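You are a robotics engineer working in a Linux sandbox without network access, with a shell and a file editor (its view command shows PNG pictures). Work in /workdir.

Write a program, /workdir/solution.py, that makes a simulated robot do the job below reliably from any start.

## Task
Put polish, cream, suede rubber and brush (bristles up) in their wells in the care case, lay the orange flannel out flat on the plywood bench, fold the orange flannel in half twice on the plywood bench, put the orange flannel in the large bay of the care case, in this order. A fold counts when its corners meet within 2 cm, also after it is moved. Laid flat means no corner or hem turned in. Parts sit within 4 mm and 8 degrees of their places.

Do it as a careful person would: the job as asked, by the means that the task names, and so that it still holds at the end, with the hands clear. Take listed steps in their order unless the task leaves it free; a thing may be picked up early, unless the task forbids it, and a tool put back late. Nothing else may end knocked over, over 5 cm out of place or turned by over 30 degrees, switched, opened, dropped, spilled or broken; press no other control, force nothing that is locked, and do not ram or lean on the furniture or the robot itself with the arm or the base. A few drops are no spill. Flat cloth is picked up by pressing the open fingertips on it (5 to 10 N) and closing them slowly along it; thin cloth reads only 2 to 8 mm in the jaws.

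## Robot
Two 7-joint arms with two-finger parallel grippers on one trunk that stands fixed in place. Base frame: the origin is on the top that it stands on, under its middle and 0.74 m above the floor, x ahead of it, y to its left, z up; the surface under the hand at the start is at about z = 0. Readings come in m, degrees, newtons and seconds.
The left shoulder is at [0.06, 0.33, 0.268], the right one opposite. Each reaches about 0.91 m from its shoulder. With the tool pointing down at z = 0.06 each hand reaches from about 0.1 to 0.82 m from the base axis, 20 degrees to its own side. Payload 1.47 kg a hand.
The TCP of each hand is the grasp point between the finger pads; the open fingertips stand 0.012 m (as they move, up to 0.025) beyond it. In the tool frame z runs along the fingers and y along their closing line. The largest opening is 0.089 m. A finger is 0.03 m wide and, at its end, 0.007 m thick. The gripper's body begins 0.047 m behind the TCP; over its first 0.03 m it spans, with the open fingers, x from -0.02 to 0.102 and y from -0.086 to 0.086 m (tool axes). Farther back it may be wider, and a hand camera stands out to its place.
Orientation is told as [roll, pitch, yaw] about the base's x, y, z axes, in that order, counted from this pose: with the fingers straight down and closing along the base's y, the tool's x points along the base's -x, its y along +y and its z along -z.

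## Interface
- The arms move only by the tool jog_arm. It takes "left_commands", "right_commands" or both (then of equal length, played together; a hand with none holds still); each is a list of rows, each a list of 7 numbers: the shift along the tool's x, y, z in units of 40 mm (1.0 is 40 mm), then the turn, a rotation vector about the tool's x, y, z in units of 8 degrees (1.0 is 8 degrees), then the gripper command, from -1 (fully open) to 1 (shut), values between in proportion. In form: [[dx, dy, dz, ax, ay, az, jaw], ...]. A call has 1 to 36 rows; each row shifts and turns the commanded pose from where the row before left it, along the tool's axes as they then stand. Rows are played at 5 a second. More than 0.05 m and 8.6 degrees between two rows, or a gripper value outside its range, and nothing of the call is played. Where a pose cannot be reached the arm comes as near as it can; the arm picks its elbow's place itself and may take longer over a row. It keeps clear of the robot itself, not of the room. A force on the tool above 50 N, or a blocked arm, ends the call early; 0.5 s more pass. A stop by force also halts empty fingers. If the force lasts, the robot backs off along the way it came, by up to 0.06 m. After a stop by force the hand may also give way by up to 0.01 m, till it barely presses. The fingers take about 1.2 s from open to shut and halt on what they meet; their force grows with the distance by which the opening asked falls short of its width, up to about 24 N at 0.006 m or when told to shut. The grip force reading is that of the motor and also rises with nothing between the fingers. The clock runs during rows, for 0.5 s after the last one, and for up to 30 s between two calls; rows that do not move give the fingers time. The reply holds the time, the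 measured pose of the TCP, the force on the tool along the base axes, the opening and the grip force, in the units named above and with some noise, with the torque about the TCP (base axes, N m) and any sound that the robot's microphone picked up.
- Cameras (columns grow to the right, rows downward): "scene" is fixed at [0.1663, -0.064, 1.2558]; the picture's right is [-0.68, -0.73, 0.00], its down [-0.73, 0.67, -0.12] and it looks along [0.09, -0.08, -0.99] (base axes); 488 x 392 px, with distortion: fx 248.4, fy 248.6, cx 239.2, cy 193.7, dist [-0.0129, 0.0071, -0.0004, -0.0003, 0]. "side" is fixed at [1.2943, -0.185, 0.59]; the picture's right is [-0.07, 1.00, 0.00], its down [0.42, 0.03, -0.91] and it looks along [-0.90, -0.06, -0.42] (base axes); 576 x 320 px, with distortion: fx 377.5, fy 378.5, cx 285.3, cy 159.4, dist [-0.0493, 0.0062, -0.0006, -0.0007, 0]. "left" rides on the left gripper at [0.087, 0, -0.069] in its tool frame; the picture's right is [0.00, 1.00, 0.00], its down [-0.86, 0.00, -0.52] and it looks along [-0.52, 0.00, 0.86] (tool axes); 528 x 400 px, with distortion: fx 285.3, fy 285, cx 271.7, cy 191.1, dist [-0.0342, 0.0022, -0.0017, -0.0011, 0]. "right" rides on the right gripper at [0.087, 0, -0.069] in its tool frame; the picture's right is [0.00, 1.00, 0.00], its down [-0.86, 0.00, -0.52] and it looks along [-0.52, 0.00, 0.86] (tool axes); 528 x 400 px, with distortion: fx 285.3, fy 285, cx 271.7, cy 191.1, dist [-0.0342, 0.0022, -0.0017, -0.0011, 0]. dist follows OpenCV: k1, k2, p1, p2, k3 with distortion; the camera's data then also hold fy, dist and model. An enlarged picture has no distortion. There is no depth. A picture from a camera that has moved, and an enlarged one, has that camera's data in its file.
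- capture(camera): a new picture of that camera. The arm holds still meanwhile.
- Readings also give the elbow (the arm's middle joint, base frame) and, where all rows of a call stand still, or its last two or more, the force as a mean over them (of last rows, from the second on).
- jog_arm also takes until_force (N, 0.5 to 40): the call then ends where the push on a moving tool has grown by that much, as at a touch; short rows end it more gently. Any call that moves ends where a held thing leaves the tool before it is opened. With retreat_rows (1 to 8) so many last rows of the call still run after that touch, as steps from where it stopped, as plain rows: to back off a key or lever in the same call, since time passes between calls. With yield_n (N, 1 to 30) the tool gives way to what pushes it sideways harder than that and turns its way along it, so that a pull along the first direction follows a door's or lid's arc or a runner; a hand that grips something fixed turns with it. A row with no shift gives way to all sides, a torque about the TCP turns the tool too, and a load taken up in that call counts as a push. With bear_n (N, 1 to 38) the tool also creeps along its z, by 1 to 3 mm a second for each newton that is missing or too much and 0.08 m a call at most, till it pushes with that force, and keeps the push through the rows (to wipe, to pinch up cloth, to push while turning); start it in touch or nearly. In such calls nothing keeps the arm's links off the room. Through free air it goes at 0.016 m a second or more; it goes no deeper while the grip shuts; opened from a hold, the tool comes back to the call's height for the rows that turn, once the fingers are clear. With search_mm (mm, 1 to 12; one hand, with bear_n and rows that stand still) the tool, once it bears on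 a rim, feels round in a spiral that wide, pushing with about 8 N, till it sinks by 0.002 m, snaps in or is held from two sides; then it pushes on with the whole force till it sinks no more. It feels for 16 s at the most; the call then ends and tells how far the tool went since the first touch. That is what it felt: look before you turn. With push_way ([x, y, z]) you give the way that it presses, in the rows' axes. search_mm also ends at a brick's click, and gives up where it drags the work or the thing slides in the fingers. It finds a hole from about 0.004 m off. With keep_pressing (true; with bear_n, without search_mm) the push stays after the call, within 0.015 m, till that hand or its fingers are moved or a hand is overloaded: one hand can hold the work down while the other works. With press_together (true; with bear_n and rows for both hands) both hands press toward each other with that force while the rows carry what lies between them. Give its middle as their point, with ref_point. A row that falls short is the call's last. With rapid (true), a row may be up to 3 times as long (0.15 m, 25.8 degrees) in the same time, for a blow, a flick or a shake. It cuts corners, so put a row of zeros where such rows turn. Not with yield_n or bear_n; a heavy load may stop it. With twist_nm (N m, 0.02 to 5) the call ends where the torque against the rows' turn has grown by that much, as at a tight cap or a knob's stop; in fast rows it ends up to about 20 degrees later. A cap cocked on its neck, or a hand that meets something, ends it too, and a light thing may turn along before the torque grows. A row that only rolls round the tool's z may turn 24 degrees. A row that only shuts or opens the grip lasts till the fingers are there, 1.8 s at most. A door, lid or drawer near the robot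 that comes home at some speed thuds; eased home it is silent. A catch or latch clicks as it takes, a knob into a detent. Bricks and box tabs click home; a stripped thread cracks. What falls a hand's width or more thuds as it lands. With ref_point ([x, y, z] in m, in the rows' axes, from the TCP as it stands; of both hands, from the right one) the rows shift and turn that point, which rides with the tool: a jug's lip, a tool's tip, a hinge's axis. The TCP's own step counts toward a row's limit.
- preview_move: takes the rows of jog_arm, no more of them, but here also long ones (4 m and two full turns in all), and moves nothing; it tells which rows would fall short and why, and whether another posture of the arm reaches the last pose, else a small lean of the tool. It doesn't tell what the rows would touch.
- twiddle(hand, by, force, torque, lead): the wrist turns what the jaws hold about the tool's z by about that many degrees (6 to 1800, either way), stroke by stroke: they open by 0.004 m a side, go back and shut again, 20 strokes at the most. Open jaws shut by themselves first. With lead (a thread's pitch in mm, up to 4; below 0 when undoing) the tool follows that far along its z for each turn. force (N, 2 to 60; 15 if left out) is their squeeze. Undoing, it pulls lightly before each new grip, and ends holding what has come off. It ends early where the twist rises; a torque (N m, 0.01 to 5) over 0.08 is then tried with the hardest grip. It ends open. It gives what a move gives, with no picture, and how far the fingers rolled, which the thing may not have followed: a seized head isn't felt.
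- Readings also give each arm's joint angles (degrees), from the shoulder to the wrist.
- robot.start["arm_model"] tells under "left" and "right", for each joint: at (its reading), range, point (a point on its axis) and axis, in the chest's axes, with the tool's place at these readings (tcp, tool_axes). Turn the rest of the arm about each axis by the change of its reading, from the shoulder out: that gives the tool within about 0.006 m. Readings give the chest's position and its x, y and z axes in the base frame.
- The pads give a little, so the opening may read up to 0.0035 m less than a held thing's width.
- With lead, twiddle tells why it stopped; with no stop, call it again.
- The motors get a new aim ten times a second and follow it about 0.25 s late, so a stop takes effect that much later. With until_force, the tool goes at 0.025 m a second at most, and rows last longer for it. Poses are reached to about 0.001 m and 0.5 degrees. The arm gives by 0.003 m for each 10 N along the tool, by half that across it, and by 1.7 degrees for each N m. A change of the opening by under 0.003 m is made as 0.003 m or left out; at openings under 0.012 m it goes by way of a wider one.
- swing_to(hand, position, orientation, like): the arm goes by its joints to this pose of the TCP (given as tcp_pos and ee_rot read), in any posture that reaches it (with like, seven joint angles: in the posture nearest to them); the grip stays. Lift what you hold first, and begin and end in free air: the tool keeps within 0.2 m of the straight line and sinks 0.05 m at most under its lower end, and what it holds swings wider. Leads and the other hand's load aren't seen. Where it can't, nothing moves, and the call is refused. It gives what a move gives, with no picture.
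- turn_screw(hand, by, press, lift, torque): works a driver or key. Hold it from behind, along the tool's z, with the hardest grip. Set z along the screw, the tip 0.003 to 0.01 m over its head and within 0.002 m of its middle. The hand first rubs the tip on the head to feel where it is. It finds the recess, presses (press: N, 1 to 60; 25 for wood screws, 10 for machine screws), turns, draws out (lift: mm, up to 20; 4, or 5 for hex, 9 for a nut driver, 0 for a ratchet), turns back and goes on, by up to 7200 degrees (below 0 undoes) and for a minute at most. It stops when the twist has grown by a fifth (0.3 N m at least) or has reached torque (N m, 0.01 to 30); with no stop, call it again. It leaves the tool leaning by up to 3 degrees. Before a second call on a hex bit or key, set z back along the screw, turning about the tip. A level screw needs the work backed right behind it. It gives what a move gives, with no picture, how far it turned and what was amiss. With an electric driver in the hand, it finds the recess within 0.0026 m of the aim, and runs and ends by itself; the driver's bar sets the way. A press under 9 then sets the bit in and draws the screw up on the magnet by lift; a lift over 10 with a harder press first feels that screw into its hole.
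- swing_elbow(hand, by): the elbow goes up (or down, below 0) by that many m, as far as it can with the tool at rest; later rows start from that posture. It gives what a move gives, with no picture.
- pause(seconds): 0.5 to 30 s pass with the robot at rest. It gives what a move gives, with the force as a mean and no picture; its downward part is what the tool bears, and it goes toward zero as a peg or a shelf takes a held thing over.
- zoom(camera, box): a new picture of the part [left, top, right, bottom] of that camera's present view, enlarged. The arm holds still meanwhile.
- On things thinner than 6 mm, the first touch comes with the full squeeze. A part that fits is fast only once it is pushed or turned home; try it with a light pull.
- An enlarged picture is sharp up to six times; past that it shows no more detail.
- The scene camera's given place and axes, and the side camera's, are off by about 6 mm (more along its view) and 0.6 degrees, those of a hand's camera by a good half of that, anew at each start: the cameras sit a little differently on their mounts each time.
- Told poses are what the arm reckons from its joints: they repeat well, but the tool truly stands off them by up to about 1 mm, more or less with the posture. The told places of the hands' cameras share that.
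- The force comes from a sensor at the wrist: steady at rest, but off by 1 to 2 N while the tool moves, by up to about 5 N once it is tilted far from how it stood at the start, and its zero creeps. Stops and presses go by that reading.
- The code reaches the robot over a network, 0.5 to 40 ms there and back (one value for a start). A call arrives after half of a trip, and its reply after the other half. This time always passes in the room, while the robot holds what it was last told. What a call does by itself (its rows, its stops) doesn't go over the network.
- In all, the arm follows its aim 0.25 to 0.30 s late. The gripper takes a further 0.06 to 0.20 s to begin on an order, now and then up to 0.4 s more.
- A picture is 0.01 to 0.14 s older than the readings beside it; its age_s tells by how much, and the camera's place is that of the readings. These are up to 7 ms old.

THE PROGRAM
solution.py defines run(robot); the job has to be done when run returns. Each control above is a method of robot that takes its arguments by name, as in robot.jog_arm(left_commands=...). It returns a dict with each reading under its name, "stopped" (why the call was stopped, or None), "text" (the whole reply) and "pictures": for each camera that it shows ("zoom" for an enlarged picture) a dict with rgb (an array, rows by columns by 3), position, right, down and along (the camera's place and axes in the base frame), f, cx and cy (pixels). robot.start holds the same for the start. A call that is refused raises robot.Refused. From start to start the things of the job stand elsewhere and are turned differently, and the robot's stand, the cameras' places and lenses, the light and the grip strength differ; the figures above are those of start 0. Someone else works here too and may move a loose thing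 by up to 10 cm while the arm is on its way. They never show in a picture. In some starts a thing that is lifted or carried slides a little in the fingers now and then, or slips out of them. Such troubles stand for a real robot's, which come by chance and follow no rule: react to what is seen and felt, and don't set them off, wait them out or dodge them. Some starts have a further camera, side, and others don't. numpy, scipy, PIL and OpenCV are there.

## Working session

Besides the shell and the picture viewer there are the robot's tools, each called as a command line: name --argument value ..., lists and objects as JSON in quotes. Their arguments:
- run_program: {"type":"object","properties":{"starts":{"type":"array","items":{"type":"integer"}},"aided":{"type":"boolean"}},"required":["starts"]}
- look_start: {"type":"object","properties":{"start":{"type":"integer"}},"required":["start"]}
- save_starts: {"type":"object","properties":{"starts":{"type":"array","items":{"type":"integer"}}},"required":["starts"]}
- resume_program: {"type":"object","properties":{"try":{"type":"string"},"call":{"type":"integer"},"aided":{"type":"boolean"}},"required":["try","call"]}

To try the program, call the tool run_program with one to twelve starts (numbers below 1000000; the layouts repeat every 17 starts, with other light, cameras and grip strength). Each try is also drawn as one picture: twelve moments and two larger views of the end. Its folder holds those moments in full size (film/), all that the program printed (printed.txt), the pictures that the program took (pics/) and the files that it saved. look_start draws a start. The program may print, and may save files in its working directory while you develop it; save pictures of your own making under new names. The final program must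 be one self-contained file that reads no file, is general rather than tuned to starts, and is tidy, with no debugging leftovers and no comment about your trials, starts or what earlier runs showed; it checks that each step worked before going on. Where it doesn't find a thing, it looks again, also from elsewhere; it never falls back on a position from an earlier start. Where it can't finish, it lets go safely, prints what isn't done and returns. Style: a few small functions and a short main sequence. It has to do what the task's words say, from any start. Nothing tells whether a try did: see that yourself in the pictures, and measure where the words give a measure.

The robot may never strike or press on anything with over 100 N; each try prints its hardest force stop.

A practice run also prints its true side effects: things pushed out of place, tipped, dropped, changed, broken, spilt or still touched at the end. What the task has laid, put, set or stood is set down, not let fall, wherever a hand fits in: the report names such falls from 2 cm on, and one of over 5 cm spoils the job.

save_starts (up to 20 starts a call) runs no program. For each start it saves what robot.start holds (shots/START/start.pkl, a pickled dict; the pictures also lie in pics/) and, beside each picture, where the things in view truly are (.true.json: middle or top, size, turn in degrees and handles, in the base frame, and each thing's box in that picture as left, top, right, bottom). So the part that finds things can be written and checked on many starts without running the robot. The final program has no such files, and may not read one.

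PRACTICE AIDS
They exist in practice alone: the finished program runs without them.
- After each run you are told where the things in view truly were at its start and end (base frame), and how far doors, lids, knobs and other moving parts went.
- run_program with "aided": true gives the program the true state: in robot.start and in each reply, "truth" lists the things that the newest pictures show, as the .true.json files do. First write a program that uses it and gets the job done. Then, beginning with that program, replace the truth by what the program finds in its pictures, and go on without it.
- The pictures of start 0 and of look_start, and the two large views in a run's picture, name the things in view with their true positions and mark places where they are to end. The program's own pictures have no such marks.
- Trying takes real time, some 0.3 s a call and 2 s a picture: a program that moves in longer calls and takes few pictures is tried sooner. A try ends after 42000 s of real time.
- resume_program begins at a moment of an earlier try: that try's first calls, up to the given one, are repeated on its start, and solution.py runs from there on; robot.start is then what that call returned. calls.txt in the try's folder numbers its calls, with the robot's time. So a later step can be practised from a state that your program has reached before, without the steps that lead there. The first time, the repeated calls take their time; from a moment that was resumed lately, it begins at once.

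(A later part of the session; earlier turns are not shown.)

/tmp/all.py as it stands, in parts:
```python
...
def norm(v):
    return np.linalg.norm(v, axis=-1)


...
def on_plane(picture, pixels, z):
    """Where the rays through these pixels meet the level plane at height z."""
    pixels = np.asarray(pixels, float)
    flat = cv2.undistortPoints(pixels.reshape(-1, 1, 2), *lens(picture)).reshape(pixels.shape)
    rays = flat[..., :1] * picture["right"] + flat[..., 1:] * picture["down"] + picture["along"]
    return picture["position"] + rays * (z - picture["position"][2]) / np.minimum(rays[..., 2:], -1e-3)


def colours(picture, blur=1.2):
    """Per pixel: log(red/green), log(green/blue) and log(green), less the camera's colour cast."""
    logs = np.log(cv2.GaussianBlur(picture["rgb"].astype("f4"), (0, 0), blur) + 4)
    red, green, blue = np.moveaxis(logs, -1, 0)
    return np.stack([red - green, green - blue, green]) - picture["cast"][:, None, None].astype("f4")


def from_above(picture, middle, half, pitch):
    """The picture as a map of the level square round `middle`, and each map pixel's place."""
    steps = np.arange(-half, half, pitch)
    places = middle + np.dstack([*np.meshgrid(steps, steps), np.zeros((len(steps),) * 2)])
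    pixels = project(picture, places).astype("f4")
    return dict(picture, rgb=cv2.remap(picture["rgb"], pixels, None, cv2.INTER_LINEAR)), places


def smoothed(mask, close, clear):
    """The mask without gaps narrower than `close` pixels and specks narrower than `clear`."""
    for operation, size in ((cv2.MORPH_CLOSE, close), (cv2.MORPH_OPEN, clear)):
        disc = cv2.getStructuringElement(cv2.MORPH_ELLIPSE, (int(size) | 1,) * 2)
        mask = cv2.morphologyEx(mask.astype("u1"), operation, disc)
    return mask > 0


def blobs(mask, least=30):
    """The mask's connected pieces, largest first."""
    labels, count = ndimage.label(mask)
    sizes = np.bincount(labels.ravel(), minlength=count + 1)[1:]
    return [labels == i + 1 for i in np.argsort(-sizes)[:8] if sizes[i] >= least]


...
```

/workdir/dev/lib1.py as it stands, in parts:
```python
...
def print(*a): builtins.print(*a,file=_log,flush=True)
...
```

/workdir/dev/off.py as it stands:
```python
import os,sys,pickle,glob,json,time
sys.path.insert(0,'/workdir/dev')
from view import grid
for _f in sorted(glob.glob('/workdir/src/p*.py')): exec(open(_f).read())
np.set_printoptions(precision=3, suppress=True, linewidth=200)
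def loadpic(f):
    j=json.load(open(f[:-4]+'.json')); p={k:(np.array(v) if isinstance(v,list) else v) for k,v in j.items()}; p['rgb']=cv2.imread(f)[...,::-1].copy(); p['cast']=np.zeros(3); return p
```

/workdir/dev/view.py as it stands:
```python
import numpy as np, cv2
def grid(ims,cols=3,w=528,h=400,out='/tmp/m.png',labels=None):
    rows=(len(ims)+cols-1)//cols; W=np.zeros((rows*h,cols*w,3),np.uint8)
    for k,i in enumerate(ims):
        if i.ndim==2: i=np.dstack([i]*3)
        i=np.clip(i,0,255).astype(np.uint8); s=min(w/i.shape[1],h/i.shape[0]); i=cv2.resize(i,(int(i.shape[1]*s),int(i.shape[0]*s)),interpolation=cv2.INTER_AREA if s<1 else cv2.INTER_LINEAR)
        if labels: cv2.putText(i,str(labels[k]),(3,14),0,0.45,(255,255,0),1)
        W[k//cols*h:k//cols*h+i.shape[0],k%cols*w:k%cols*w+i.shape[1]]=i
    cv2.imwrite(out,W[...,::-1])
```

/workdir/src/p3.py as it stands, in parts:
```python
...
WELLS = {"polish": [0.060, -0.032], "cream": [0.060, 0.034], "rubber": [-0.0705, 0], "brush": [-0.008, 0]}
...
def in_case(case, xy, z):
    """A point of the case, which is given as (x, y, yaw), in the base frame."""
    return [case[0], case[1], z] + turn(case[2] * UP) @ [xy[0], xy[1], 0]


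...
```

run_program --starts '[112,113,114,115,116,117,118,119,120,121,122,123]'

```text
start 112: the program ran to its end; ended at 756 s after 457 calls; force stops 0; side effects: none; picture: runs/096_start112/film.png
truly, at the start (base frame, m): red polish tin middle [0.222, -0.315, 0.025], turned 90.0 degrees; blue cream jar middle [0.209, 0.079, 0.02], turned -178.0 degrees; shoe brush middle [0.222, -0.195, 0.028], turned 90.0 degrees; grey suede rubber middle [0.153, -0.123, 0.02], turned -165.0 degrees; orange flannel middle [0.304, 0.206, 0.018], its own corners [[0.373, 0.253, 0.001], [0.268, 0.269, 0.002], [0.21, 0.138, 0.001], [0.411, 0.174, 0.004]], 32% lying open; plywood bench top [0.152, -0.21, 0.0], turned 90.0 degrees; large bay of the care case top [0.392, -0.233, 0.017], turned 90.0 degrees; wooden care case middle [0.392, -0.16, 0.027], turned 90.0 degrees; care kit board middle [0.337, -0.16, 0.006], turned 90.0 degrees
truly, at the end (base frame, m): red polish tin middle [0.453, -0.093, 0.03], turned 105.0 degrees; blue cream jar middle [0.453, -0.027, 0.038], turned -150.0 degrees; shoe brush middle [0.384, -0.059, 0.033], turned 90.0 degrees; grey suede rubber middle [0.322, -0.06, 0.029], turned -90.0 degrees; orange flannel middle [0.394, -0.23, 0.021], its own corners [[0.465, -0.165, 0.023], [0.464, -0.161, 0.021], [0.466, -0.159, 0.02], [0.465, -0.16, 0.018]], 27% lying open; plywood bench top [0.152, -0.21, 0.0], turned 90.0 degrees; large bay of the care case top [0.392, -0.233, 0.017], turned 90.0 degrees; near heel margin middle [0.166, 0.673, 0.186], turned to 77.1 degrees (shut 0.0, open 80.0); near waist margin middle [0.17, 0.726, 0.186], turned to 75.9 degrees (shut 0.0, open 80.0); far heel margin middle [0.108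, 0.673, 0.186], turned to 74.5 degrees (shut 0.0, open 80.0); near ball margin middle [0.176, 0.779, 0.187], turned to 77.9 degrees (shut 0.0, open 80.0); far waist margin middle [0.104, 0.726, 0.186], turned to 74.1 degrees (shut 0.0, open 80.0); far ball margin middle [0.1, 0.779, 0.186], turned to 76.6 degrees (shut 0.0, open 80.0)
truly, parts that move: near heel margin turns from 0 (shut) to 80 (open) degrees: 77.1 at the start, 77.1 to 77.1 on the way, 77.1 at the end; near waist margin turns from 0 (shut) to 80 (open) degrees: 75.9 at the start, 75.9 to 75.9 on the way, 75.9 at the end; far heel margin turns from 0 (shut) to 80 (open) degrees: 74.5 at the start, 74.5 to 74.5 on the way, 74.5 at the end; near ball margin turns from 0 (shut) to 80 (open) degrees: 77.9 at the start, 77.9 to 77.9 on the way, 77.9 at the end; far waist margin turns from 0 (shut) to 80 (open) degrees: 74.1 at the start, 74.1 to 74.1 on the way, 74.1 at the end; far ball margin turns from 0 (shut) to 80 (open) degrees: 76.6 at the start, 76.6 to 76.6 on the way, 76.6 at the end

start 113: the program ran to its end; ended at 667 s after 393 calls; force stops 0; side effects: none; picture: runs/096_start113/film.png
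truly, at the start (base frame, m): red polish tin middle [0.222, -0.315, 0.025], turned 90.0 degrees; blue cream jar middle [0.13, -0.108, 0.021], turned -84.0 degrees; shoe brush middle [0.222, -0.195, 0.028], turned 90.0 degrees; grey suede rubber middle [0.125, -0.019, 0.012], turned 5.0 degrees; orange flannel middle [0.381, 0.199, 0.017], its own corners [[0.472, 0.214, 0.001], [0.364, 0.272, 0.002], [0.271, 0.184, 0.001], [0.473, 0.125, 0.003]], 32% lying open; plywood bench top [0.152, -0.21, 0.0], turned 90.0 degrees; large bay of the care case top [0.392, -0.232, 0.017], turned 90.0 degrees; wooden care case middle [0.392, -0.16, 0.027], turned 90.0 degrees; care kit board middle [0.337, -0.16, 0.006], turned 90.0 degrees
truly, at the end (base frame, m): red polish tin middle [0.454, -0.091, 0.03], turned 96.0 degrees; blue cream jar middle [0.453, -0.026, 0.038], turned -86.0 degrees; shoe brush middle [0.385, -0.059, 0.033], turned 91.0 degrees; grey suede rubber middle [0.323, -0.06, 0.029], turned 90.0 degrees; orange flannel middle [0.397, -0.228, 0.021], its own corners [[0.465, -0.16, 0.025], [0.464, -0.157, 0.023], [0.469, -0.16, 0.02], [0.469, -0.161, 0.018]], 27% lying open; plywood bench top [0.152, -0.21, 0.0], turned 90.0 degrees; large bay of the care case top [0.393, -0.232, 0.017], turned 90.0 degrees; near heel margin middle [0.166, 0.673, 0.186], turned to 77.1 degrees (shut 0.0, open 80.0); near waist margin middle [0.17, 0.726, 0.186], turned to 75.9 degrees (shut 0.0, open 80.0); far heel margin middle [0.108, 0.673, 0.186], turned to 74.5 degrees (shut 0.0, open 80.0); near ball margin middle [0.176, 0.779, 0.187], turned to 77.9 degrees (shut 0.0, open 80.0); far waist margin middle [0.104, 0.726, 0.186], turned to 74.1 degrees (shut 0.0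, open 80.0); far ball margin middle [0.1, 0.779, 0.186], turned to 76.6 degrees (shut 0.0, open 80.0)
truly, parts that move: near heel margin turns from 0 (shut) to 80 (open) degrees: 77.1 at the start, 77.1 to 77.1 on the way, 77.1 at the end; near waist margin turns from 0 (shut) to 80 (open) degrees: 75.9 at the start, 75.9 to 75.9 on the way, 75.9 at the end; far heel margin turns from 0 (shut) to 80 (open) degrees: 74.5 at the start, 74.5 to 74.5 on the way, 74.5 at the end; near ball margin turns from 0 (shut) to 80 (open) degrees: 77.9 at the start, 77.9 to 77.9 on the way, 77.9 at the end; far waist margin turns from 0 (shut) to 80 (open) degrees: 74.1 at the start, 74.1 to 74.1 on the way, 74.1 at the end; far ball margin turns from 0 (shut) to 80 (open) degrees: 76.6 at the start, 76.6 to 76.6 on the way, 76.6 at the end

start 114: the program ran to its end; ended at 830 s after 476 calls; force stops 0; side effects: none; picture: runs/096_start114/film.png
truly, at the start (base frame, m): red polish tin middle [0.222, -0.315, 0.025], turned 90.0 degrees; blue cream jar middle [0.147, -0.031, 0.026], turned 64.0 degrees; shoe brush middle [0.199, -0.164, 0.028], turned 166.0 degrees; grey suede rubber middle [0.141, 0.04, 0.012], turned 168.0 degrees; orange flannel middle [0.282, 0.147, 0.019], its own corners [[0.37, 0.157, 0.001], [0.267, 0.213, 0.002], [0.181, 0.149, 0.003], [0.359, 0.062, 0.004]], 29% lying open; plywood bench top [0.152, -0.21, 0.0], turned 90.0 degrees; large bay of the care case top [0.392, -0.232, 0.017], turned 90.0 degrees; wooden care case middle [0.392, -0.16, 0.027], turned 90.0 degrees; care kit board middle [0.337, -0.16, 0.006], turned 90.0 degrees
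truly, at the end (base frame, m): red polish tin middle [0.454, -0.094, 0.03], turned 103.0 degrees; blue cream jar middle [0.454, -0.028, 0.038], turned 58.0 degrees; shoe brush middle [0.386, -0.06, 0.033], turned 90.0 degrees; grey suede rubber middle [0.323, -0.061, 0.029], turned 90.0 degrees; orange flannel middle [0.396, -0.232, 0.021], its own corners [[0.463, -0.162, 0.023], [0.469, -0.165, 0.018], [0.467, -0.166, 0.02], [0.464, -0.161, 0.021]], 27% lying open; plywood bench top [0.152, -0.21, 0.0], turned 90.0 degrees; large bay of the care case top [0.393, -0.233, 0.017], turned 90.0 degrees

start 115: the program ran to its end; ended at 966 s after 530 calls; force stops 0; side effects: none; picture: runs/096_start115/film.png
truly, at the start (base frame, m): red polish tin middle [0.222, -0.315, 0.025], turned 90.0 degrees; blue cream jar middle [0.169, 0.05, 0.021], turned 166.0 degrees; shoe brush middle [0.152, -0.149, 0.026], turned 6.0 degrees; grey suede rubber middle [0.183, -0.081, 0.024], turned -15.0 degrees; orange flannel middle [0.259, 0.144, 0.019], its own corners [[0.339, 0.167, 0.001], [0.255, 0.222, 0.002], [0.184, 0.15, 0.048], [0.342, 0.073, 0.005]], 24% lying open; plywood bench top [0.152, -0.21, 0.0], turned 90.0 degrees; large bay of the care case top [0.392, -0.232, 0.017], turned 90.0 degrees; wooden care case middle [0.392, -0.16, 0.027], turned 90.0 degrees; care kit board middle [0.337, -0.16, 0.006], turned 90.0 degrees
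truly, at the end (base frame, m): red polish tin middle [0.453, -0.093, 0.03], turned 121.0 degrees; blue cream jar middle [0.453, -0.025, 0.038], turned 166.0 degrees; shoe brush middle [0.385, -0.06, 0.033], turned 90.0 degrees; grey suede rubber middle [0.323, -0.059, 0.029], turned -90.0 degrees; orange flannel middle [0.396, -0.233, 0.021], its own corners [[0.466, -0.157, 0.019], [0.468, -0.174, 0.025], [0.462, -0.161, 0.022], [0.47, -0.166, 0.021]], 27% lying open; plywood bench top [0.152, -0.21, 0.0], turned 90.0 degrees; large bay of the care case top [0.392, -0.233, 0.017], turned 90.0 degrees

start 116: the program ran to its end; ended at 954 s after 511 calls; force stops 0; side effects: none; picture: runs/096_start116/film.png
truly, at the start (base frame, m): red polish tin middle [0.222, -0.315, 0.025], turned 90.0 degrees; blue cream jar middle [0.195, -0.019, 0.033], turned 33.0 degrees; shoe brush middle [0.218, -0.147, 0.028], turned -133.0 degrees; grey suede rubber middle [0.24, 0.075, 0.012], turned 168.0 degrees; orange flannel middle [0.263, 0.203, 0.019], its own corners [[0.348, 0.229, 0.006], [0.242, 0.277, 0.002], [0.155, 0.143, 0.001], [0.361, 0.15, 0.003]], 30% lying open; plywood bench top [0.152, -0.21, 0.0], turned 90.0 degrees; large bay of the care case top [0.392, -0.232, 0.017], turned 90.0 degrees; wooden care case middle [0.392, -0.16, 0.027], turned 90.0 degrees; care kit board middle [0.337, -0.16, 0.006], turned 90.0 degrees
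truly, at the end (base frame, m): red polish tin middle [0.451, -0.093, 0.03], turned 103.0 degrees; blue cream jar middle [0.45, -0.028, 0.038], turned 26.0 degrees; shoe brush middle [0.384, -0.059, 0.033], turned -91.0 degrees; grey suede rubber middle [0.32, -0.06, 0.029], turned 89.0 degrees; orange flannel middle [0.39, -0.23, 0.021], its own corners [[0.464, -0.165, 0.02], [0.465, -0.163, 0.018], [0.464, -0.166, 0.025], [0.463, -0.164, 0.021]], 26% lying open; plywood bench top [0.152, -0.21, 0.0], turned 90.0 degrees; large bay of the care case top [0.387, -0.233, 0.017], turned 89.0 degrees; near heel margin middle [0.166, 0.673, 0.186], turned to 77.1 degrees (shut 0.0, open 80.0); near waist margin middle [0.17, 0.726, 0.186], turned to 75.9 degrees (shut 0.0, open 80.0); far heel margin middle [0.108, 0.673, 0.186], turned to 74.5 degrees (shut 0.0, open 80.0); far waist margin middle [0.104, 0.726, 0.186], turned to 74.1 degrees (shut 0.0, open 80.0)
truly, parts that move: near heel margin turns from 0 (shut) to 80 (open) degrees: 77.1 at the start, 77.1 to 77.1 on the way, 77.1 at the end; near waist margin turns from 0 (shut) to 80 (open) degrees: 75.9 at the start, 75.9 to 75.9 on the way, 75.9 at the end; far heel margin turns from 0 (shut) to 80 (open) degrees: 74.5 at the start, 74.5 to 74.5 on the way, 74.5 at the end; far waist margin turns from 0 (shut) to 80 (open) degrees: 74.1 at the start, 74.1 to 74.1 on the way, 74.1 at the end

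start 117: the program ran to its end; ended at 799 s after 458 calls; force stops 0; side effects: none; picture: runs/096_start117/film.png
truly, at the start (base frame, m): red polish tin middle [0.222, -0.315, 0.025], turned 90.0 degrees; blue cream jar middle [0.176, 0.072, 0.021], turned 153.0 degrees; shoe brush middle [0.222, -0.195, 0.028], turned 90.0 degrees; grey suede rubber middle [0.158, -0.056, 0.021], turned -136.0 degrees; orange flannel middle [0.287, 0.219, 0.02], its own corners [[0.368, 0.234, 0.005], [0.283, 0.296, 0.002], [0.268, 0.214, 0.044], [0.347, 0.147, 0.004]], 22% lying open; plywood bench top [0.152, -0.21, 0.0], turned 90.0 degrees; large bay of the care case top [0.392, -0.232, 0.017], turned 90.0 degrees; wooden care case middle [0.392, -0.16, 0.027], turned 90.0 degrees; care kit board middle [0.337, -0.16, 0.006], turned 90.0 degrees
truly, at the end (base frame, m): red polish tin middle [0.455, -0.091, 0.03], turned 106.0 degrees; blue cream jar middle [0.454, -0.027, 0.038], turned 148.0 degrees; shoe brush middle [0.386, -0.06, 0.033], turned 90.0 degrees; grey suede rubber middle [0.325, -0.059, 0.029], turned -90.0 degrees; orange flannel middle [0.397, -0.229, 0.021], its own corners [[0.468, -0.163, 0.024], [0.473, -0.164, 0.018], [0.472, -0.164, 0.02], [0.469, -0.162, 0.023]], 27% lying open; plywood bench top [0.152, -0.21, 0.0], turned 90.0 degrees; large bay of the care case top [0.395, -0.232, 0.017], turned 90.0 degrees; near waist margin middle [0.17, 0.726, 0.186], turned to 75.9 degrees (shut 0.0, open 80.0); far heel margin middle [0.108, 0.673, 0.186], turned to 74.5 degrees (shut 0.0, open 80.0); near ball margin middle [0.176, 0.779, 0.187], turned to 77.9 degrees (shut 0.0, open 80.0)
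truly, parts that move: near waist margin turns from 0 (shut) to 80 (open) degrees: 75.9 at the start, 75.9 to 75.9 on the way, 75.9 at the end; far heel margin turns from 0 (shut) to 80 (open) degrees: 74.5 at the start, 74.5 to 74.5 on the way, 74.5 at the end; near ball margin turns from 0 (shut) to 80 (open) degrees: 77.9 at the start, 77.9 to 77.9 on the way, 77.9 at the end

start 118: the program ran to its end; ended at 747 s after 470 calls; force stops 0; side effects: none; picture: runs/096_start118/film.png
truly, at the start (base frame, m): red polish tin middle [0.272, -0.315, 0.025], turned 90.0 degrees; blue cream jar middle [0.192, -0.046, 0.021], turned 63.0 degrees; shoe brush middle [0.214, -0.169, 0.028], turned 13.0 degrees; grey suede rubber middle [0.33, 0.073, 0.012], turned 91.0 degrees; orange flannel middle [0.306, 0.239, 0.021], its own corners [[0.382, 0.26, 0.001], [0.273, 0.29, 0.002], [0.244, 0.266, 0.025], [0.394, 0.145, 0.003]], 23% lying open; plywood bench top [0.202, -0.21, 0.0], turned 90.0 degrees; large bay of the care case top [0.442, -0.232, 0.017], turned 90.0 degrees; wooden care case middle [0.442, -0.16, 0.027], turned 90.0 degrees; care kit board middle [0.387, -0.16, 0.006], turned 90.0 degrees
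truly, at the end (base frame, m): red polish tin middle [0.502, -0.094, 0.03], turned 101.0 degrees; blue cream jar middle [0.503, -0.026, 0.038], turned 66.0 degrees; shoe brush middle [0.435, -0.061, 0.033], turned 89.0 degrees; grey suede rubber middle [0.371, -0.06, 0.029], turned 90.0 degrees; orange flannel middle [0.443, -0.228, 0.021], its own corners [[0.517, -0.158, 0.018], [0.517, -0.17, 0.027], [0.517, -0.16, 0.023], [0.519, -0.165, 0.022]], 26% lying open; plywood bench top [0.202, -0.21, 0.0], turned 90.0 degrees; large bay of the care case top [0.442, -0.233, 0.017], turned 90.0 degrees

start 119: the program ran to its end; ended at 1104 s after 598 calls; force stops 0; side effects: none; picture: runs/096_start119/film.png
truly, at the start (base frame, m): red polish tin middle [0.272, -0.315, 0.025], turned 90.0 degrees; blue cream jar middle [0.285, 0.074, 0.02], turned -176.0 degrees; shoe brush middle [0.247, -0.17, 0.028], turned 169.0 degrees; grey suede rubber middle [0.292, -0.058, 0.024], turned -130.0 degrees; orange flannel middle [0.347, 0.228, 0.019], its own corners [[0.432, 0.246, 0.001], [0.34, 0.307, 0.001], [0.243, 0.209, 0.011], [0.421, 0.149, 0.005]], 28% lying open; plywood bench top [0.202, -0.21, 0.0], turned 90.0 degrees; large bay of the care case top [0.442, -0.233, 0.017], turned 90.0 degrees; wooden care case middle [0.442, -0.16, 0.027], turned 90.0 degrees; care kit board middle [0.387, -0.16, 0.006], turned 90.0 degrees
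truly, at the end (base frame, m): red polish tin middle [0.504, -0.094, 0.03], turned 102.0 degrees; blue cream jar middle [0.504, -0.027, 0.038], turned 148.0 degrees; shoe brush middle [0.435, -0.06, 0.033], turned 90.0 degrees; grey suede rubber middle [0.372, -0.06, 0.029], turned -90.0 degrees; orange flannel middle [0.445, -0.23, 0.021], its own corners [[0.518, -0.166, 0.023], [0.517, -0.169, 0.024], [0.516, -0.158, 0.019], [0.517, -0.161, 0.02]], 27% lying open; plywood bench top [0.202, -0.21, 0.0], turned 90.0 degrees; large bay of the care case top [0.441, -0.233, 0.017], turned 89.0 degrees
truly, parts that move: far heel margin turns from 0 (shut) to 80 (open) degrees: 74.5 at the start, 74.5 to 74.5 on the way, 74.5 at the end

start 120: the program ran to its end; ended at 1158 s after 673 calls; force stops 1, the hardest at 50 N; side effects: none; picture: runs/096_start120/film.png
truly, at the start (base frame, m): red polish tin middle [0.222, -0.365, 0.025], turned 90.0 degrees; blue cream jar middle [0.134, -0.107, 0.021], turned 119.0 degrees; shoe brush middle [0.153, -0.213, 0.026], turned 161.0 degrees; grey suede rubber middle [0.153, 0.005, 0.012], turned 36.0 degrees; orange flannel middle [0.257, 0.154, 0.018], its own corners [[0.348, 0.184, 0.013], [0.241, 0.222, 0.001], [0.165, 0.089, 0.001], [0.339, 0.09, 0.002]], 26% lying open; plywood bench top [0.152, -0.26, 0.0], turned 90.0 degrees; large bay of the care case top [0.392, -0.282, 0.017], turned 90.0 degrees; wooden care case middle [0.392, -0.21, 0.027], turned 90.0 degrees; care kit board middle [0.337, -0.21, 0.006], turned 90.0 degrees
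truly, at the end (base frame, m): red polish tin middle [0.452, -0.143, 0.03], turned 126.0 degrees; blue cream jar middle [0.453, -0.076, 0.038], turned 106.0 degrees; shoe brush middle [0.385, -0.109, 0.033], turned -90.0 degrees; grey suede rubber middle [0.322, -0.11, 0.029], turned 90.0 degrees; orange flannel middle [0.394, -0.281, 0.021], its own corners [[0.462, -0.212, 0.024], [0.462, -0.218, 0.025], [0.466, -0.21, 0.018], [0.468, -0.214, 0.02]], 27% lying open; plywood bench top [0.152, -0.26, 0.0], turned 90.0 degrees; large bay of the care case top [0.392, -0.282, 0.017], turned 90.0 degrees; near heel margin middle [0.166, 0.623, 0.186], turned to 77.1 degrees (shut 0.0, open 80.0); far heel margin middle [0.108, 0.623, 0.186], turned to 74.5 degrees (shut 0.0, open 80.0)
truly, parts that move: near heel margin turns from 0 (shut) to 80 (open) degrees: 77.1 at the start, 77.1 to 77.1 on the way, 77.1 at the end; far heel margin turns from 0 (shut) to 80 (open) degrees: 74.5 at the start, 74.5 to 74.5 on the way, 74.5 at the end; far waist margin turns from 0 (shut) to 80 (open) degrees: 74.1 at the start, 74.1 to 74.1 on the way, 74.1 at the end; far ball margin turns from 0 (shut) to 80 (open) degrees: 76.6 at the start, 76.6 to 76.6 on the way, 76.6 at the end

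start 121: the program ran to its end; ended at 821 s after 485 calls; force stops 0; side effects: none; picture: runs/096_start121/film.png
truly, at the start (base frame, m): red polish tin middle [0.222, -0.315, 0.025], turned 90.0 degrees; blue cream jar middle [0.214, 0.078, 0.021], turned -174.0 degrees; shoe brush middle [0.222, -0.195, 0.028], turned 90.0 degrees; grey suede rubber middle [0.129, -0.071, 0.012], turned 142.0 degrees; orange flannel middle [0.283, 0.155, 0.016], its own corners [[0.351, 0.185, 0.001], [0.253, 0.227, 0.002], [0.185, 0.129, 0.01], [0.363, 0.089, 0.006]], 30% lying open; plywood bench top [0.152, -0.21, 0.0], turned 90.0 degrees; large bay of the care case top [0.392, -0.233, 0.017], turned 90.0 degrees; wooden care case middle [0.392, -0.16, 0.027], turned 90.0 degrees; care kit board middle [0.337, -0.16, 0.006], turned 90.0 degrees
truly, at the end (base frame, m): red polish tin middle [0.453, -0.095, 0.03], turned 96.0 degrees; blue cream jar middle [0.452, -0.029, 0.038], turned -174.0 degrees; shoe brush middle [0.385, -0.062, 0.033], turned 90.0 degrees; grey suede rubber middle [0.322, -0.063, 0.029], turned 90.0 degrees; orange flannel middle [0.395, -0.238, 0.021], its own corners [[0.462, -0.164, 0.023], [0.463, -0.164, 0.021], [0.463, -0.174, 0.02], [0.47, -0.176, 0.018]], 26% lying open; plywood bench top [0.152, -0.21, 0.0], turned 90.0 degrees; large bay of the care case top [0.392, -0.234, 0.017], turned 90.0 degrees; near heel margin middle [0.166, 0.673, 0.186], turned to 77.1 degrees (shut 0.0, open 80.0); near waist margin middle [0.17, 0.726, 0.186], turned to 75.9 degrees (shut 0.0, open 80.0); near ball margin middle [0.176, 0.779, 0.187], turned to 77.9 degrees (shut 0.0, open 80.0)
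truly, parts that move: near heel margin turns from 0 (shut) to 80 (open) degrees: 77.1 at the start, 77.1 to 77.1 on the way, 77.1 at the end; near waist margin turns from 0 (shut) to 80 (open) degrees: 75.9 at the start, 75.9 to 75.9 on the way, 75.9 at the end; near ball margin turns from 0 (shut) to 80 (open) degrees: 77.9 at the start, 77.9 to 77.9 on the way, 77.9 at the end

start 122: the program ran to its end; ended at 1267 s after 632 calls; force stops 0; side effects: none; picture: runs/096_start122/film.png
truly, at the start (base frame, m): red polish tin middle [0.222, -0.315, 0.025], turned 90.0 degrees; blue cream jar middle [0.247, 0.051, 0.021], turned 90.0 degrees; shoe brush middle [0.222, -0.195, 0.028], turned 90.0 degrees; grey suede rubber middle [0.209, -0.022, 0.024], turned -93.0 degrees; orange flannel middle [0.318, 0.18, 0.018], its own corners [[0.406, 0.188, 0.001], [0.308, 0.244, 0.002], [0.21, 0.181, 0.002], [0.386, 0.085, 0.002]], 28% lying open; plywood bench top [0.152, -0.21, 0.0], turned 90.0 degrees; large bay of the care case top [0.392, -0.232, 0.017], turned 90.0 degrees; wooden care case middle [0.392, -0.16, 0.027], turned 90.0 degrees; care kit board middle [0.337, -0.16, 0.006], turned 90.0 degrees
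truly, at the end (base frame, m): red polish tin middle [0.453, -0.092, 0.03], turned 118.0 degrees; blue cream jar middle [0.452, -0.027, 0.038], turned 94.0 degrees; shoe brush middle [0.384, -0.059, 0.033], turned 91.0 degrees; grey suede rubber middle [0.323, -0.061, 0.029], turned -90.0 degrees; orange flannel middle [0.395, -0.231, 0.021], its own corners [[0.463, -0.162, 0.023], [0.465, -0.161, 0.018], [0.467, -0.164, 0.019], [0.462, -0.161, 0.021]], 27% lying open; plywood bench top [0.152, -0.21, 0.0], turned 90.0 degrees; large bay of the care case top [0.392, -0.233, 0.017], turned 90.0 degrees; far heel margin middle [0.108, 0.673, 0.186], turned to 74.5 degrees (shut 0.0, open 80.0)
truly, parts that move: far heel margin turns from 0 (shut) to 80 (open) degrees: 74.5 at the start, 74.5 to 74.5 on the way, 74.5 at the end

start 123: the program ran to its end; ended at 1102 s after 583 calls; force stops 0; side effects: none; picture: runs/096_start123/film.png
truly, at the start (base frame, m): red polish tin middle [0.222, -0.315, 0.025], turned 90.0 degrees; blue cream jar middle [0.148, 0.053, 0.021], turned -117.0 degrees; shoe brush middle [0.222, -0.195, 0.028], turned 90.0 degrees; grey suede rubber middle [0.155, -0.044, 0.021], turned 163.0 degrees; orange flannel middle [0.32, 0.152, 0.016], its own corners [[0.392, 0.196, 0.001], [0.285, 0.228, 0.002], [0.223, 0.127, 0.023], [0.443, 0.113, 0.003]], 33% lying open; plywood bench top [0.152, -0.21, 0.0], turned 90.0 degrees; large bay of the care case top [0.392, -0.232, 0.017], turned 90.0 degrees; wooden care case middle [0.392, -0.16, 0.027], turned 90.0 degrees; care kit board middle [0.337, -0.16, 0.006], turned 90.0 degrees
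truly, at the end (base frame, m): red polish tin middle [0.454, -0.092, 0.03], turned 104.0 degrees; blue cream jar middle [0.456, -0.026, 0.038], turned -114.0 degrees; shoe brush middle [0.388, -0.06, 0.033], turned 89.0 degrees; grey suede rubber middle [0.326, -0.059, 0.029], turned -90.0 degrees; orange flannel middle [0.399, -0.231, 0.022], its own corners [[0.462, -0.154, 0.023], [0.468, -0.157, 0.019], [0.467, -0.156, 0.018], [0.459, -0.162, 0.024]], 26% lying open; plywood bench top [0.152, -0.21, 0.0], turned 90.0 degrees; large bay of the care case top [0.395, -0.231, 0.017], turned 90.0 degrees; far heel margin middle [0.108, 0.673, 0.186], turned to 74.5 degrees (shut 0.0, open 80.0)
truly, parts that move: near heel margin turns from 0 (shut) to 80 (open) degrees: 77.1 at the start, 77.1 to 77.1 on the way, 77.1 at the end; far heel margin turns from 0 (shut) to 80 (open) degrees: 74.5 at the start, 74.5 to 74.5 on the way, 74.5 at the end
```

```bash
cd /workdir; wc -c runs/096_*/printed.txt | tail -13; cat > /tmp/a.py <<'P'
exec(open('/workdir/dev/off.py').read())
D={112:([[0.465,-0.165,0.023],[0.464,-0.161,0.021],[0.466,-0.159,0.02],[0.465,-0.16,0.018]],[.392,-.233,0],[[.453,-.093],[.453,-.027],[.322,-.06],[.384,-.059]]),
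113:([[0.465,-0.16,0.025],[0.464,-0.157,0.023],[0.469,-0.16,0.02],[0.469,-0.161,0.018]],[.393,-.232,0],[[.454,-.091],[.453,-.026],[.323,-.06],[.385,-.059]]),
114:([[0.463,-0.162,0.023],[0.469,-0.165,0.018],[0.467,-0.166,0.02],[0.464,-0.161,0.021]],[.393,-.233,0],[[.454,-.094],[.454,-.028],[.323,-.061],[.386,-.06]]),
115:([[0.466,-0.157,0.019],[0.468,-0.174,0.025],[0.462,-0.161,0.022],[0.47,-0.166,0.021]],[.392,-.233,0],[[.453,-.093],[.453,-.025],[.323,-.059],[.385,-.06]]),
116:([[0.464,-0.165,0.02],[0.465,-0.163,0.018],[0.464,-0.166,0.025],[0.463,-0.164,0.021]],[.387,-.233,-1],[[.451,-.093],[.45,-.028],[.32,-.06],[.384,-.059]]),
117:([[0.468,-0.163,0.024],[0.473,-0.164,0.018],[0.472,-0.164,0.02],[0.469,-0.162,0.023]],[.395,-.232,0],[[.455,-.091],[.454,-.027],[.325,-.059],[.386,-.06]]),
118:([[0.517,-0.158,0.018],[0.517,-0.17,0.027],[0.517,-0.16,0.023],[0.519,-0.165,0.022]],[.442,-.233,0],[[.502,-.094],[.503,-.026],[.371,-.06],[.435,-.061]]),
119:([[0.518,-0.166,0.023],[0.517,-0.169,0.024],[0.516,-0.158,0.019],[0.517,-0.161,0.02]],[.441,-.233,-.6],[[.504,-.094],[.504,-.027],[.372,-.06],[.435,-.06]]),
120:([[0.462,-0.212,0.024],[0.462,-0.218,0.025],[0.466,-0.21,0.018],[0.468,-0.214,0.02]],[.392,-.282,0],[[.452,-.143],[.453,-.076],[.322,-.11],[.385,-.109]]),
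121:([[0.462,-0.164,0.023],[0.463,-0.164,0.021],[0.463,-0.174,0.02],[0.47,-0.176,0.018]],[.392,-.234,0],[[.453,-.095],[.452,-.029],[.322,-.063],[.385,-.062]]),
122:([[0.463,-0.162,0.023],[0.465,-0.161,0.018],[0.467,-0.164,0.019],[0.462,-0.161,0.021]],[.392,-.233,0],[[.453,-.092],[.452,-.027],[.323,-.061],[.384,-.059]]),
123:([[0.462,-0.154,0.023],[0.468,-0.157,0.019],[0.467,-0.156,0.018],[0.459,-0.162,0.024]],[.395,-.231,0],[[.454,-.092],[.456,-.026],[.326,-.059],[.388,-.06]])}
for s,(C,b,P) in D.items():
    C=np.array(C); case=np.r_[in_case(b,[0,0.1725],0)[:2],b[2]]
    print(s,'G %.1f'%(1000*norm(C[:,None]-C).max()),[round(1000*float(norm(in_case(case,w,0)[:2]-p)),1) for w,p in zip(WELLS.values(),P)])
P
python /tmp/a.py; head -5 runs/096_start120/calls.txt; grep -v -E "^[0-9]+ [0-9.]+ s [a-z_]+$" runs/096_start120/calls.txt | head; cat > dev/stages.py <<'P'
"""stages.py RUN starts... : flannel looks of unaided runs"""
exec(open('/workdir/dev/off.py').read())
out={}
for s in sys.argv[2:]:
    P=sorted(glob.glob('/workdir/runs/%s_start%s/pics/*zoom.png'%(sys.argv[1],s)),key=lambda f:int(f.split('/')[-1].split('_')[0])); L=[]; cast={}
    for f in P:
        j=json.load(open(f[:-4]+'.json'))
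        if j['position'][2]<0.45: continue
        p=loadpic(f); c=on_plane(p,np.array(p['rgb'].shape[1::-1])/2,0.002); col=colours(p); b=blobs(smoothed((col[0]>0.33)&(col[1]>0.5),3,5),500)
        if b: c=on_plane(p,np.argwhere(b[0]).mean(0)[::-1],0.02 if c[1]<-0.1 else 0.002)
        L.append((f.split('/')[-1][:-9],c,from_above(p,c,0.19,0.001)[0]['rgb'][::-1]))
    out[s]=L; print(s,len(L))
pickle.dump(out,open('/tmp/st.pkl','wb'))
P
python dev/stages.py 096 $(seq 112 123)
```

```text
0 runs/096_start112/printed.txt
0 runs/096_start113/printed.txt
0 runs/096_start114/printed.txt
0 runs/096_start115/printed.txt
0 runs/096_start116/printed.txt
0 runs/096_start117/printed.txt
0 runs/096_start118/printed.txt
0 runs/096_start119/printed.txt
0 runs/096_start120/printed.txt
0 runs/096_start121/printed.txt
0 runs/096_start122/printed.txt
0 runs/096_start123/printed.txt
0 total
112 G 7.1 [1.1, 1.1, 0.7, 1.5]
113 G 8.1 [1.1, 0.5, 0.7, 0.5]
114 G 8.4 [1.8, 1.8, 0.7, 1.1]
115 G 18.1 [1.1, 1.8, 2.1, 1.1]
116 G 7.7 [1.7, 0.7, 0.9, 2.4]
117 G 7.9 [0.5, 1.8, 0.7, 1.1]
118 G 15.0 [1.5, 1.1, 0.7, 1.1]
119 G 12.1 [1.8, 0.9, 0.4, 0.5]
120 G 11.4 [1.5, 1.1, 0.7, 1.1]
121 G 15.3 [1.8, 1.5, 1.6, 1.1]
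122 G 6.2 [1.1, 0.5, 1.6, 1.5]
123 G 11.7 [1.8, 1.8, 1.6, 1.8]
1 4.2 s swing_to
2 5.6 s swing_to
3 5.6 s capture
4 7.1 s swing_to
5 7.1 s zoom
112 15
113 15
114 18
115 22
116 22
117 17
118 14
119 28
120 17
121 16
122 29
123 27
```

```bash
cd /workdir; cat > dev/stages2.py <<'P'
exec(open('/workdir/dev/off.py').read())
S=pickle.load(open('/tmp/st.pkl','rb')); ims=[];L=[]
for s,looks in S.items():
    R=[]
    for n,c,im in looks:
        col=colours(dict(rgb=np.ascontiguousarray(im),cast=np.zeros(3))); bg=np.median(col[0][:12]); b=blobs(smoothed((col[0]>0.36)&(col[1]>0.45),3,5),500)
        if not b: R.append(('?',0,0,0)); continue
        sz=sorted(cv2.minAreaRect(np.argwhere(b[0]).astype('f4'))[1])[::-1]; fill=b[0].sum()/sz[0]/sz[1]
        R.append((('F' if sz[1]>283 else 'H' if sz[0]>275 and 130<sz[1]<162 else 'Q' if sz[0]<170 and sz[1]>130 else 'x') if fill>0.9 else 'x',*sz,fill))
    k=''.join(r[0] for r in R); print(s,k)
    i=k.rindex('F'); pick=[i,k.index('H',i),k.index('Q',i),len(k)-1]
    for j in pick: ims.append(looks[j][2]); L.append('%s %s %.0fx%.0f'%(s,looks[j][0],*R[j][1:3]))
grid(ims,8,230,230,labels=L)
P
python dev/stages2.py
```

```text
112 xxxxxxxxFHHQQQQ
113 xxxxxxxxFHHQQQQ
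114 xxxxxxxxxxxFHHQQQQ
115 xxxxxxxxxxxxxxxFHHQQQQ
116 xxxxxxxxxxxxxxxFHHQQQQ
117 xxxxxxxxxxFHHQQQQ
118 xxxxxxxFHHQQQQ
119 xxxxxxxxxxxxxxxxxxxxxFHHQQQQ
120 xxxxxxxxxxFHHQQQQ
121 xxxxxxxxxFHHQQQQ
122 xxxxxxxxxxxxxxxxxxxxxxFHHQQQQ
123 xxxxxxxxxxxxxxxxxxxxFHHQQQQ
```

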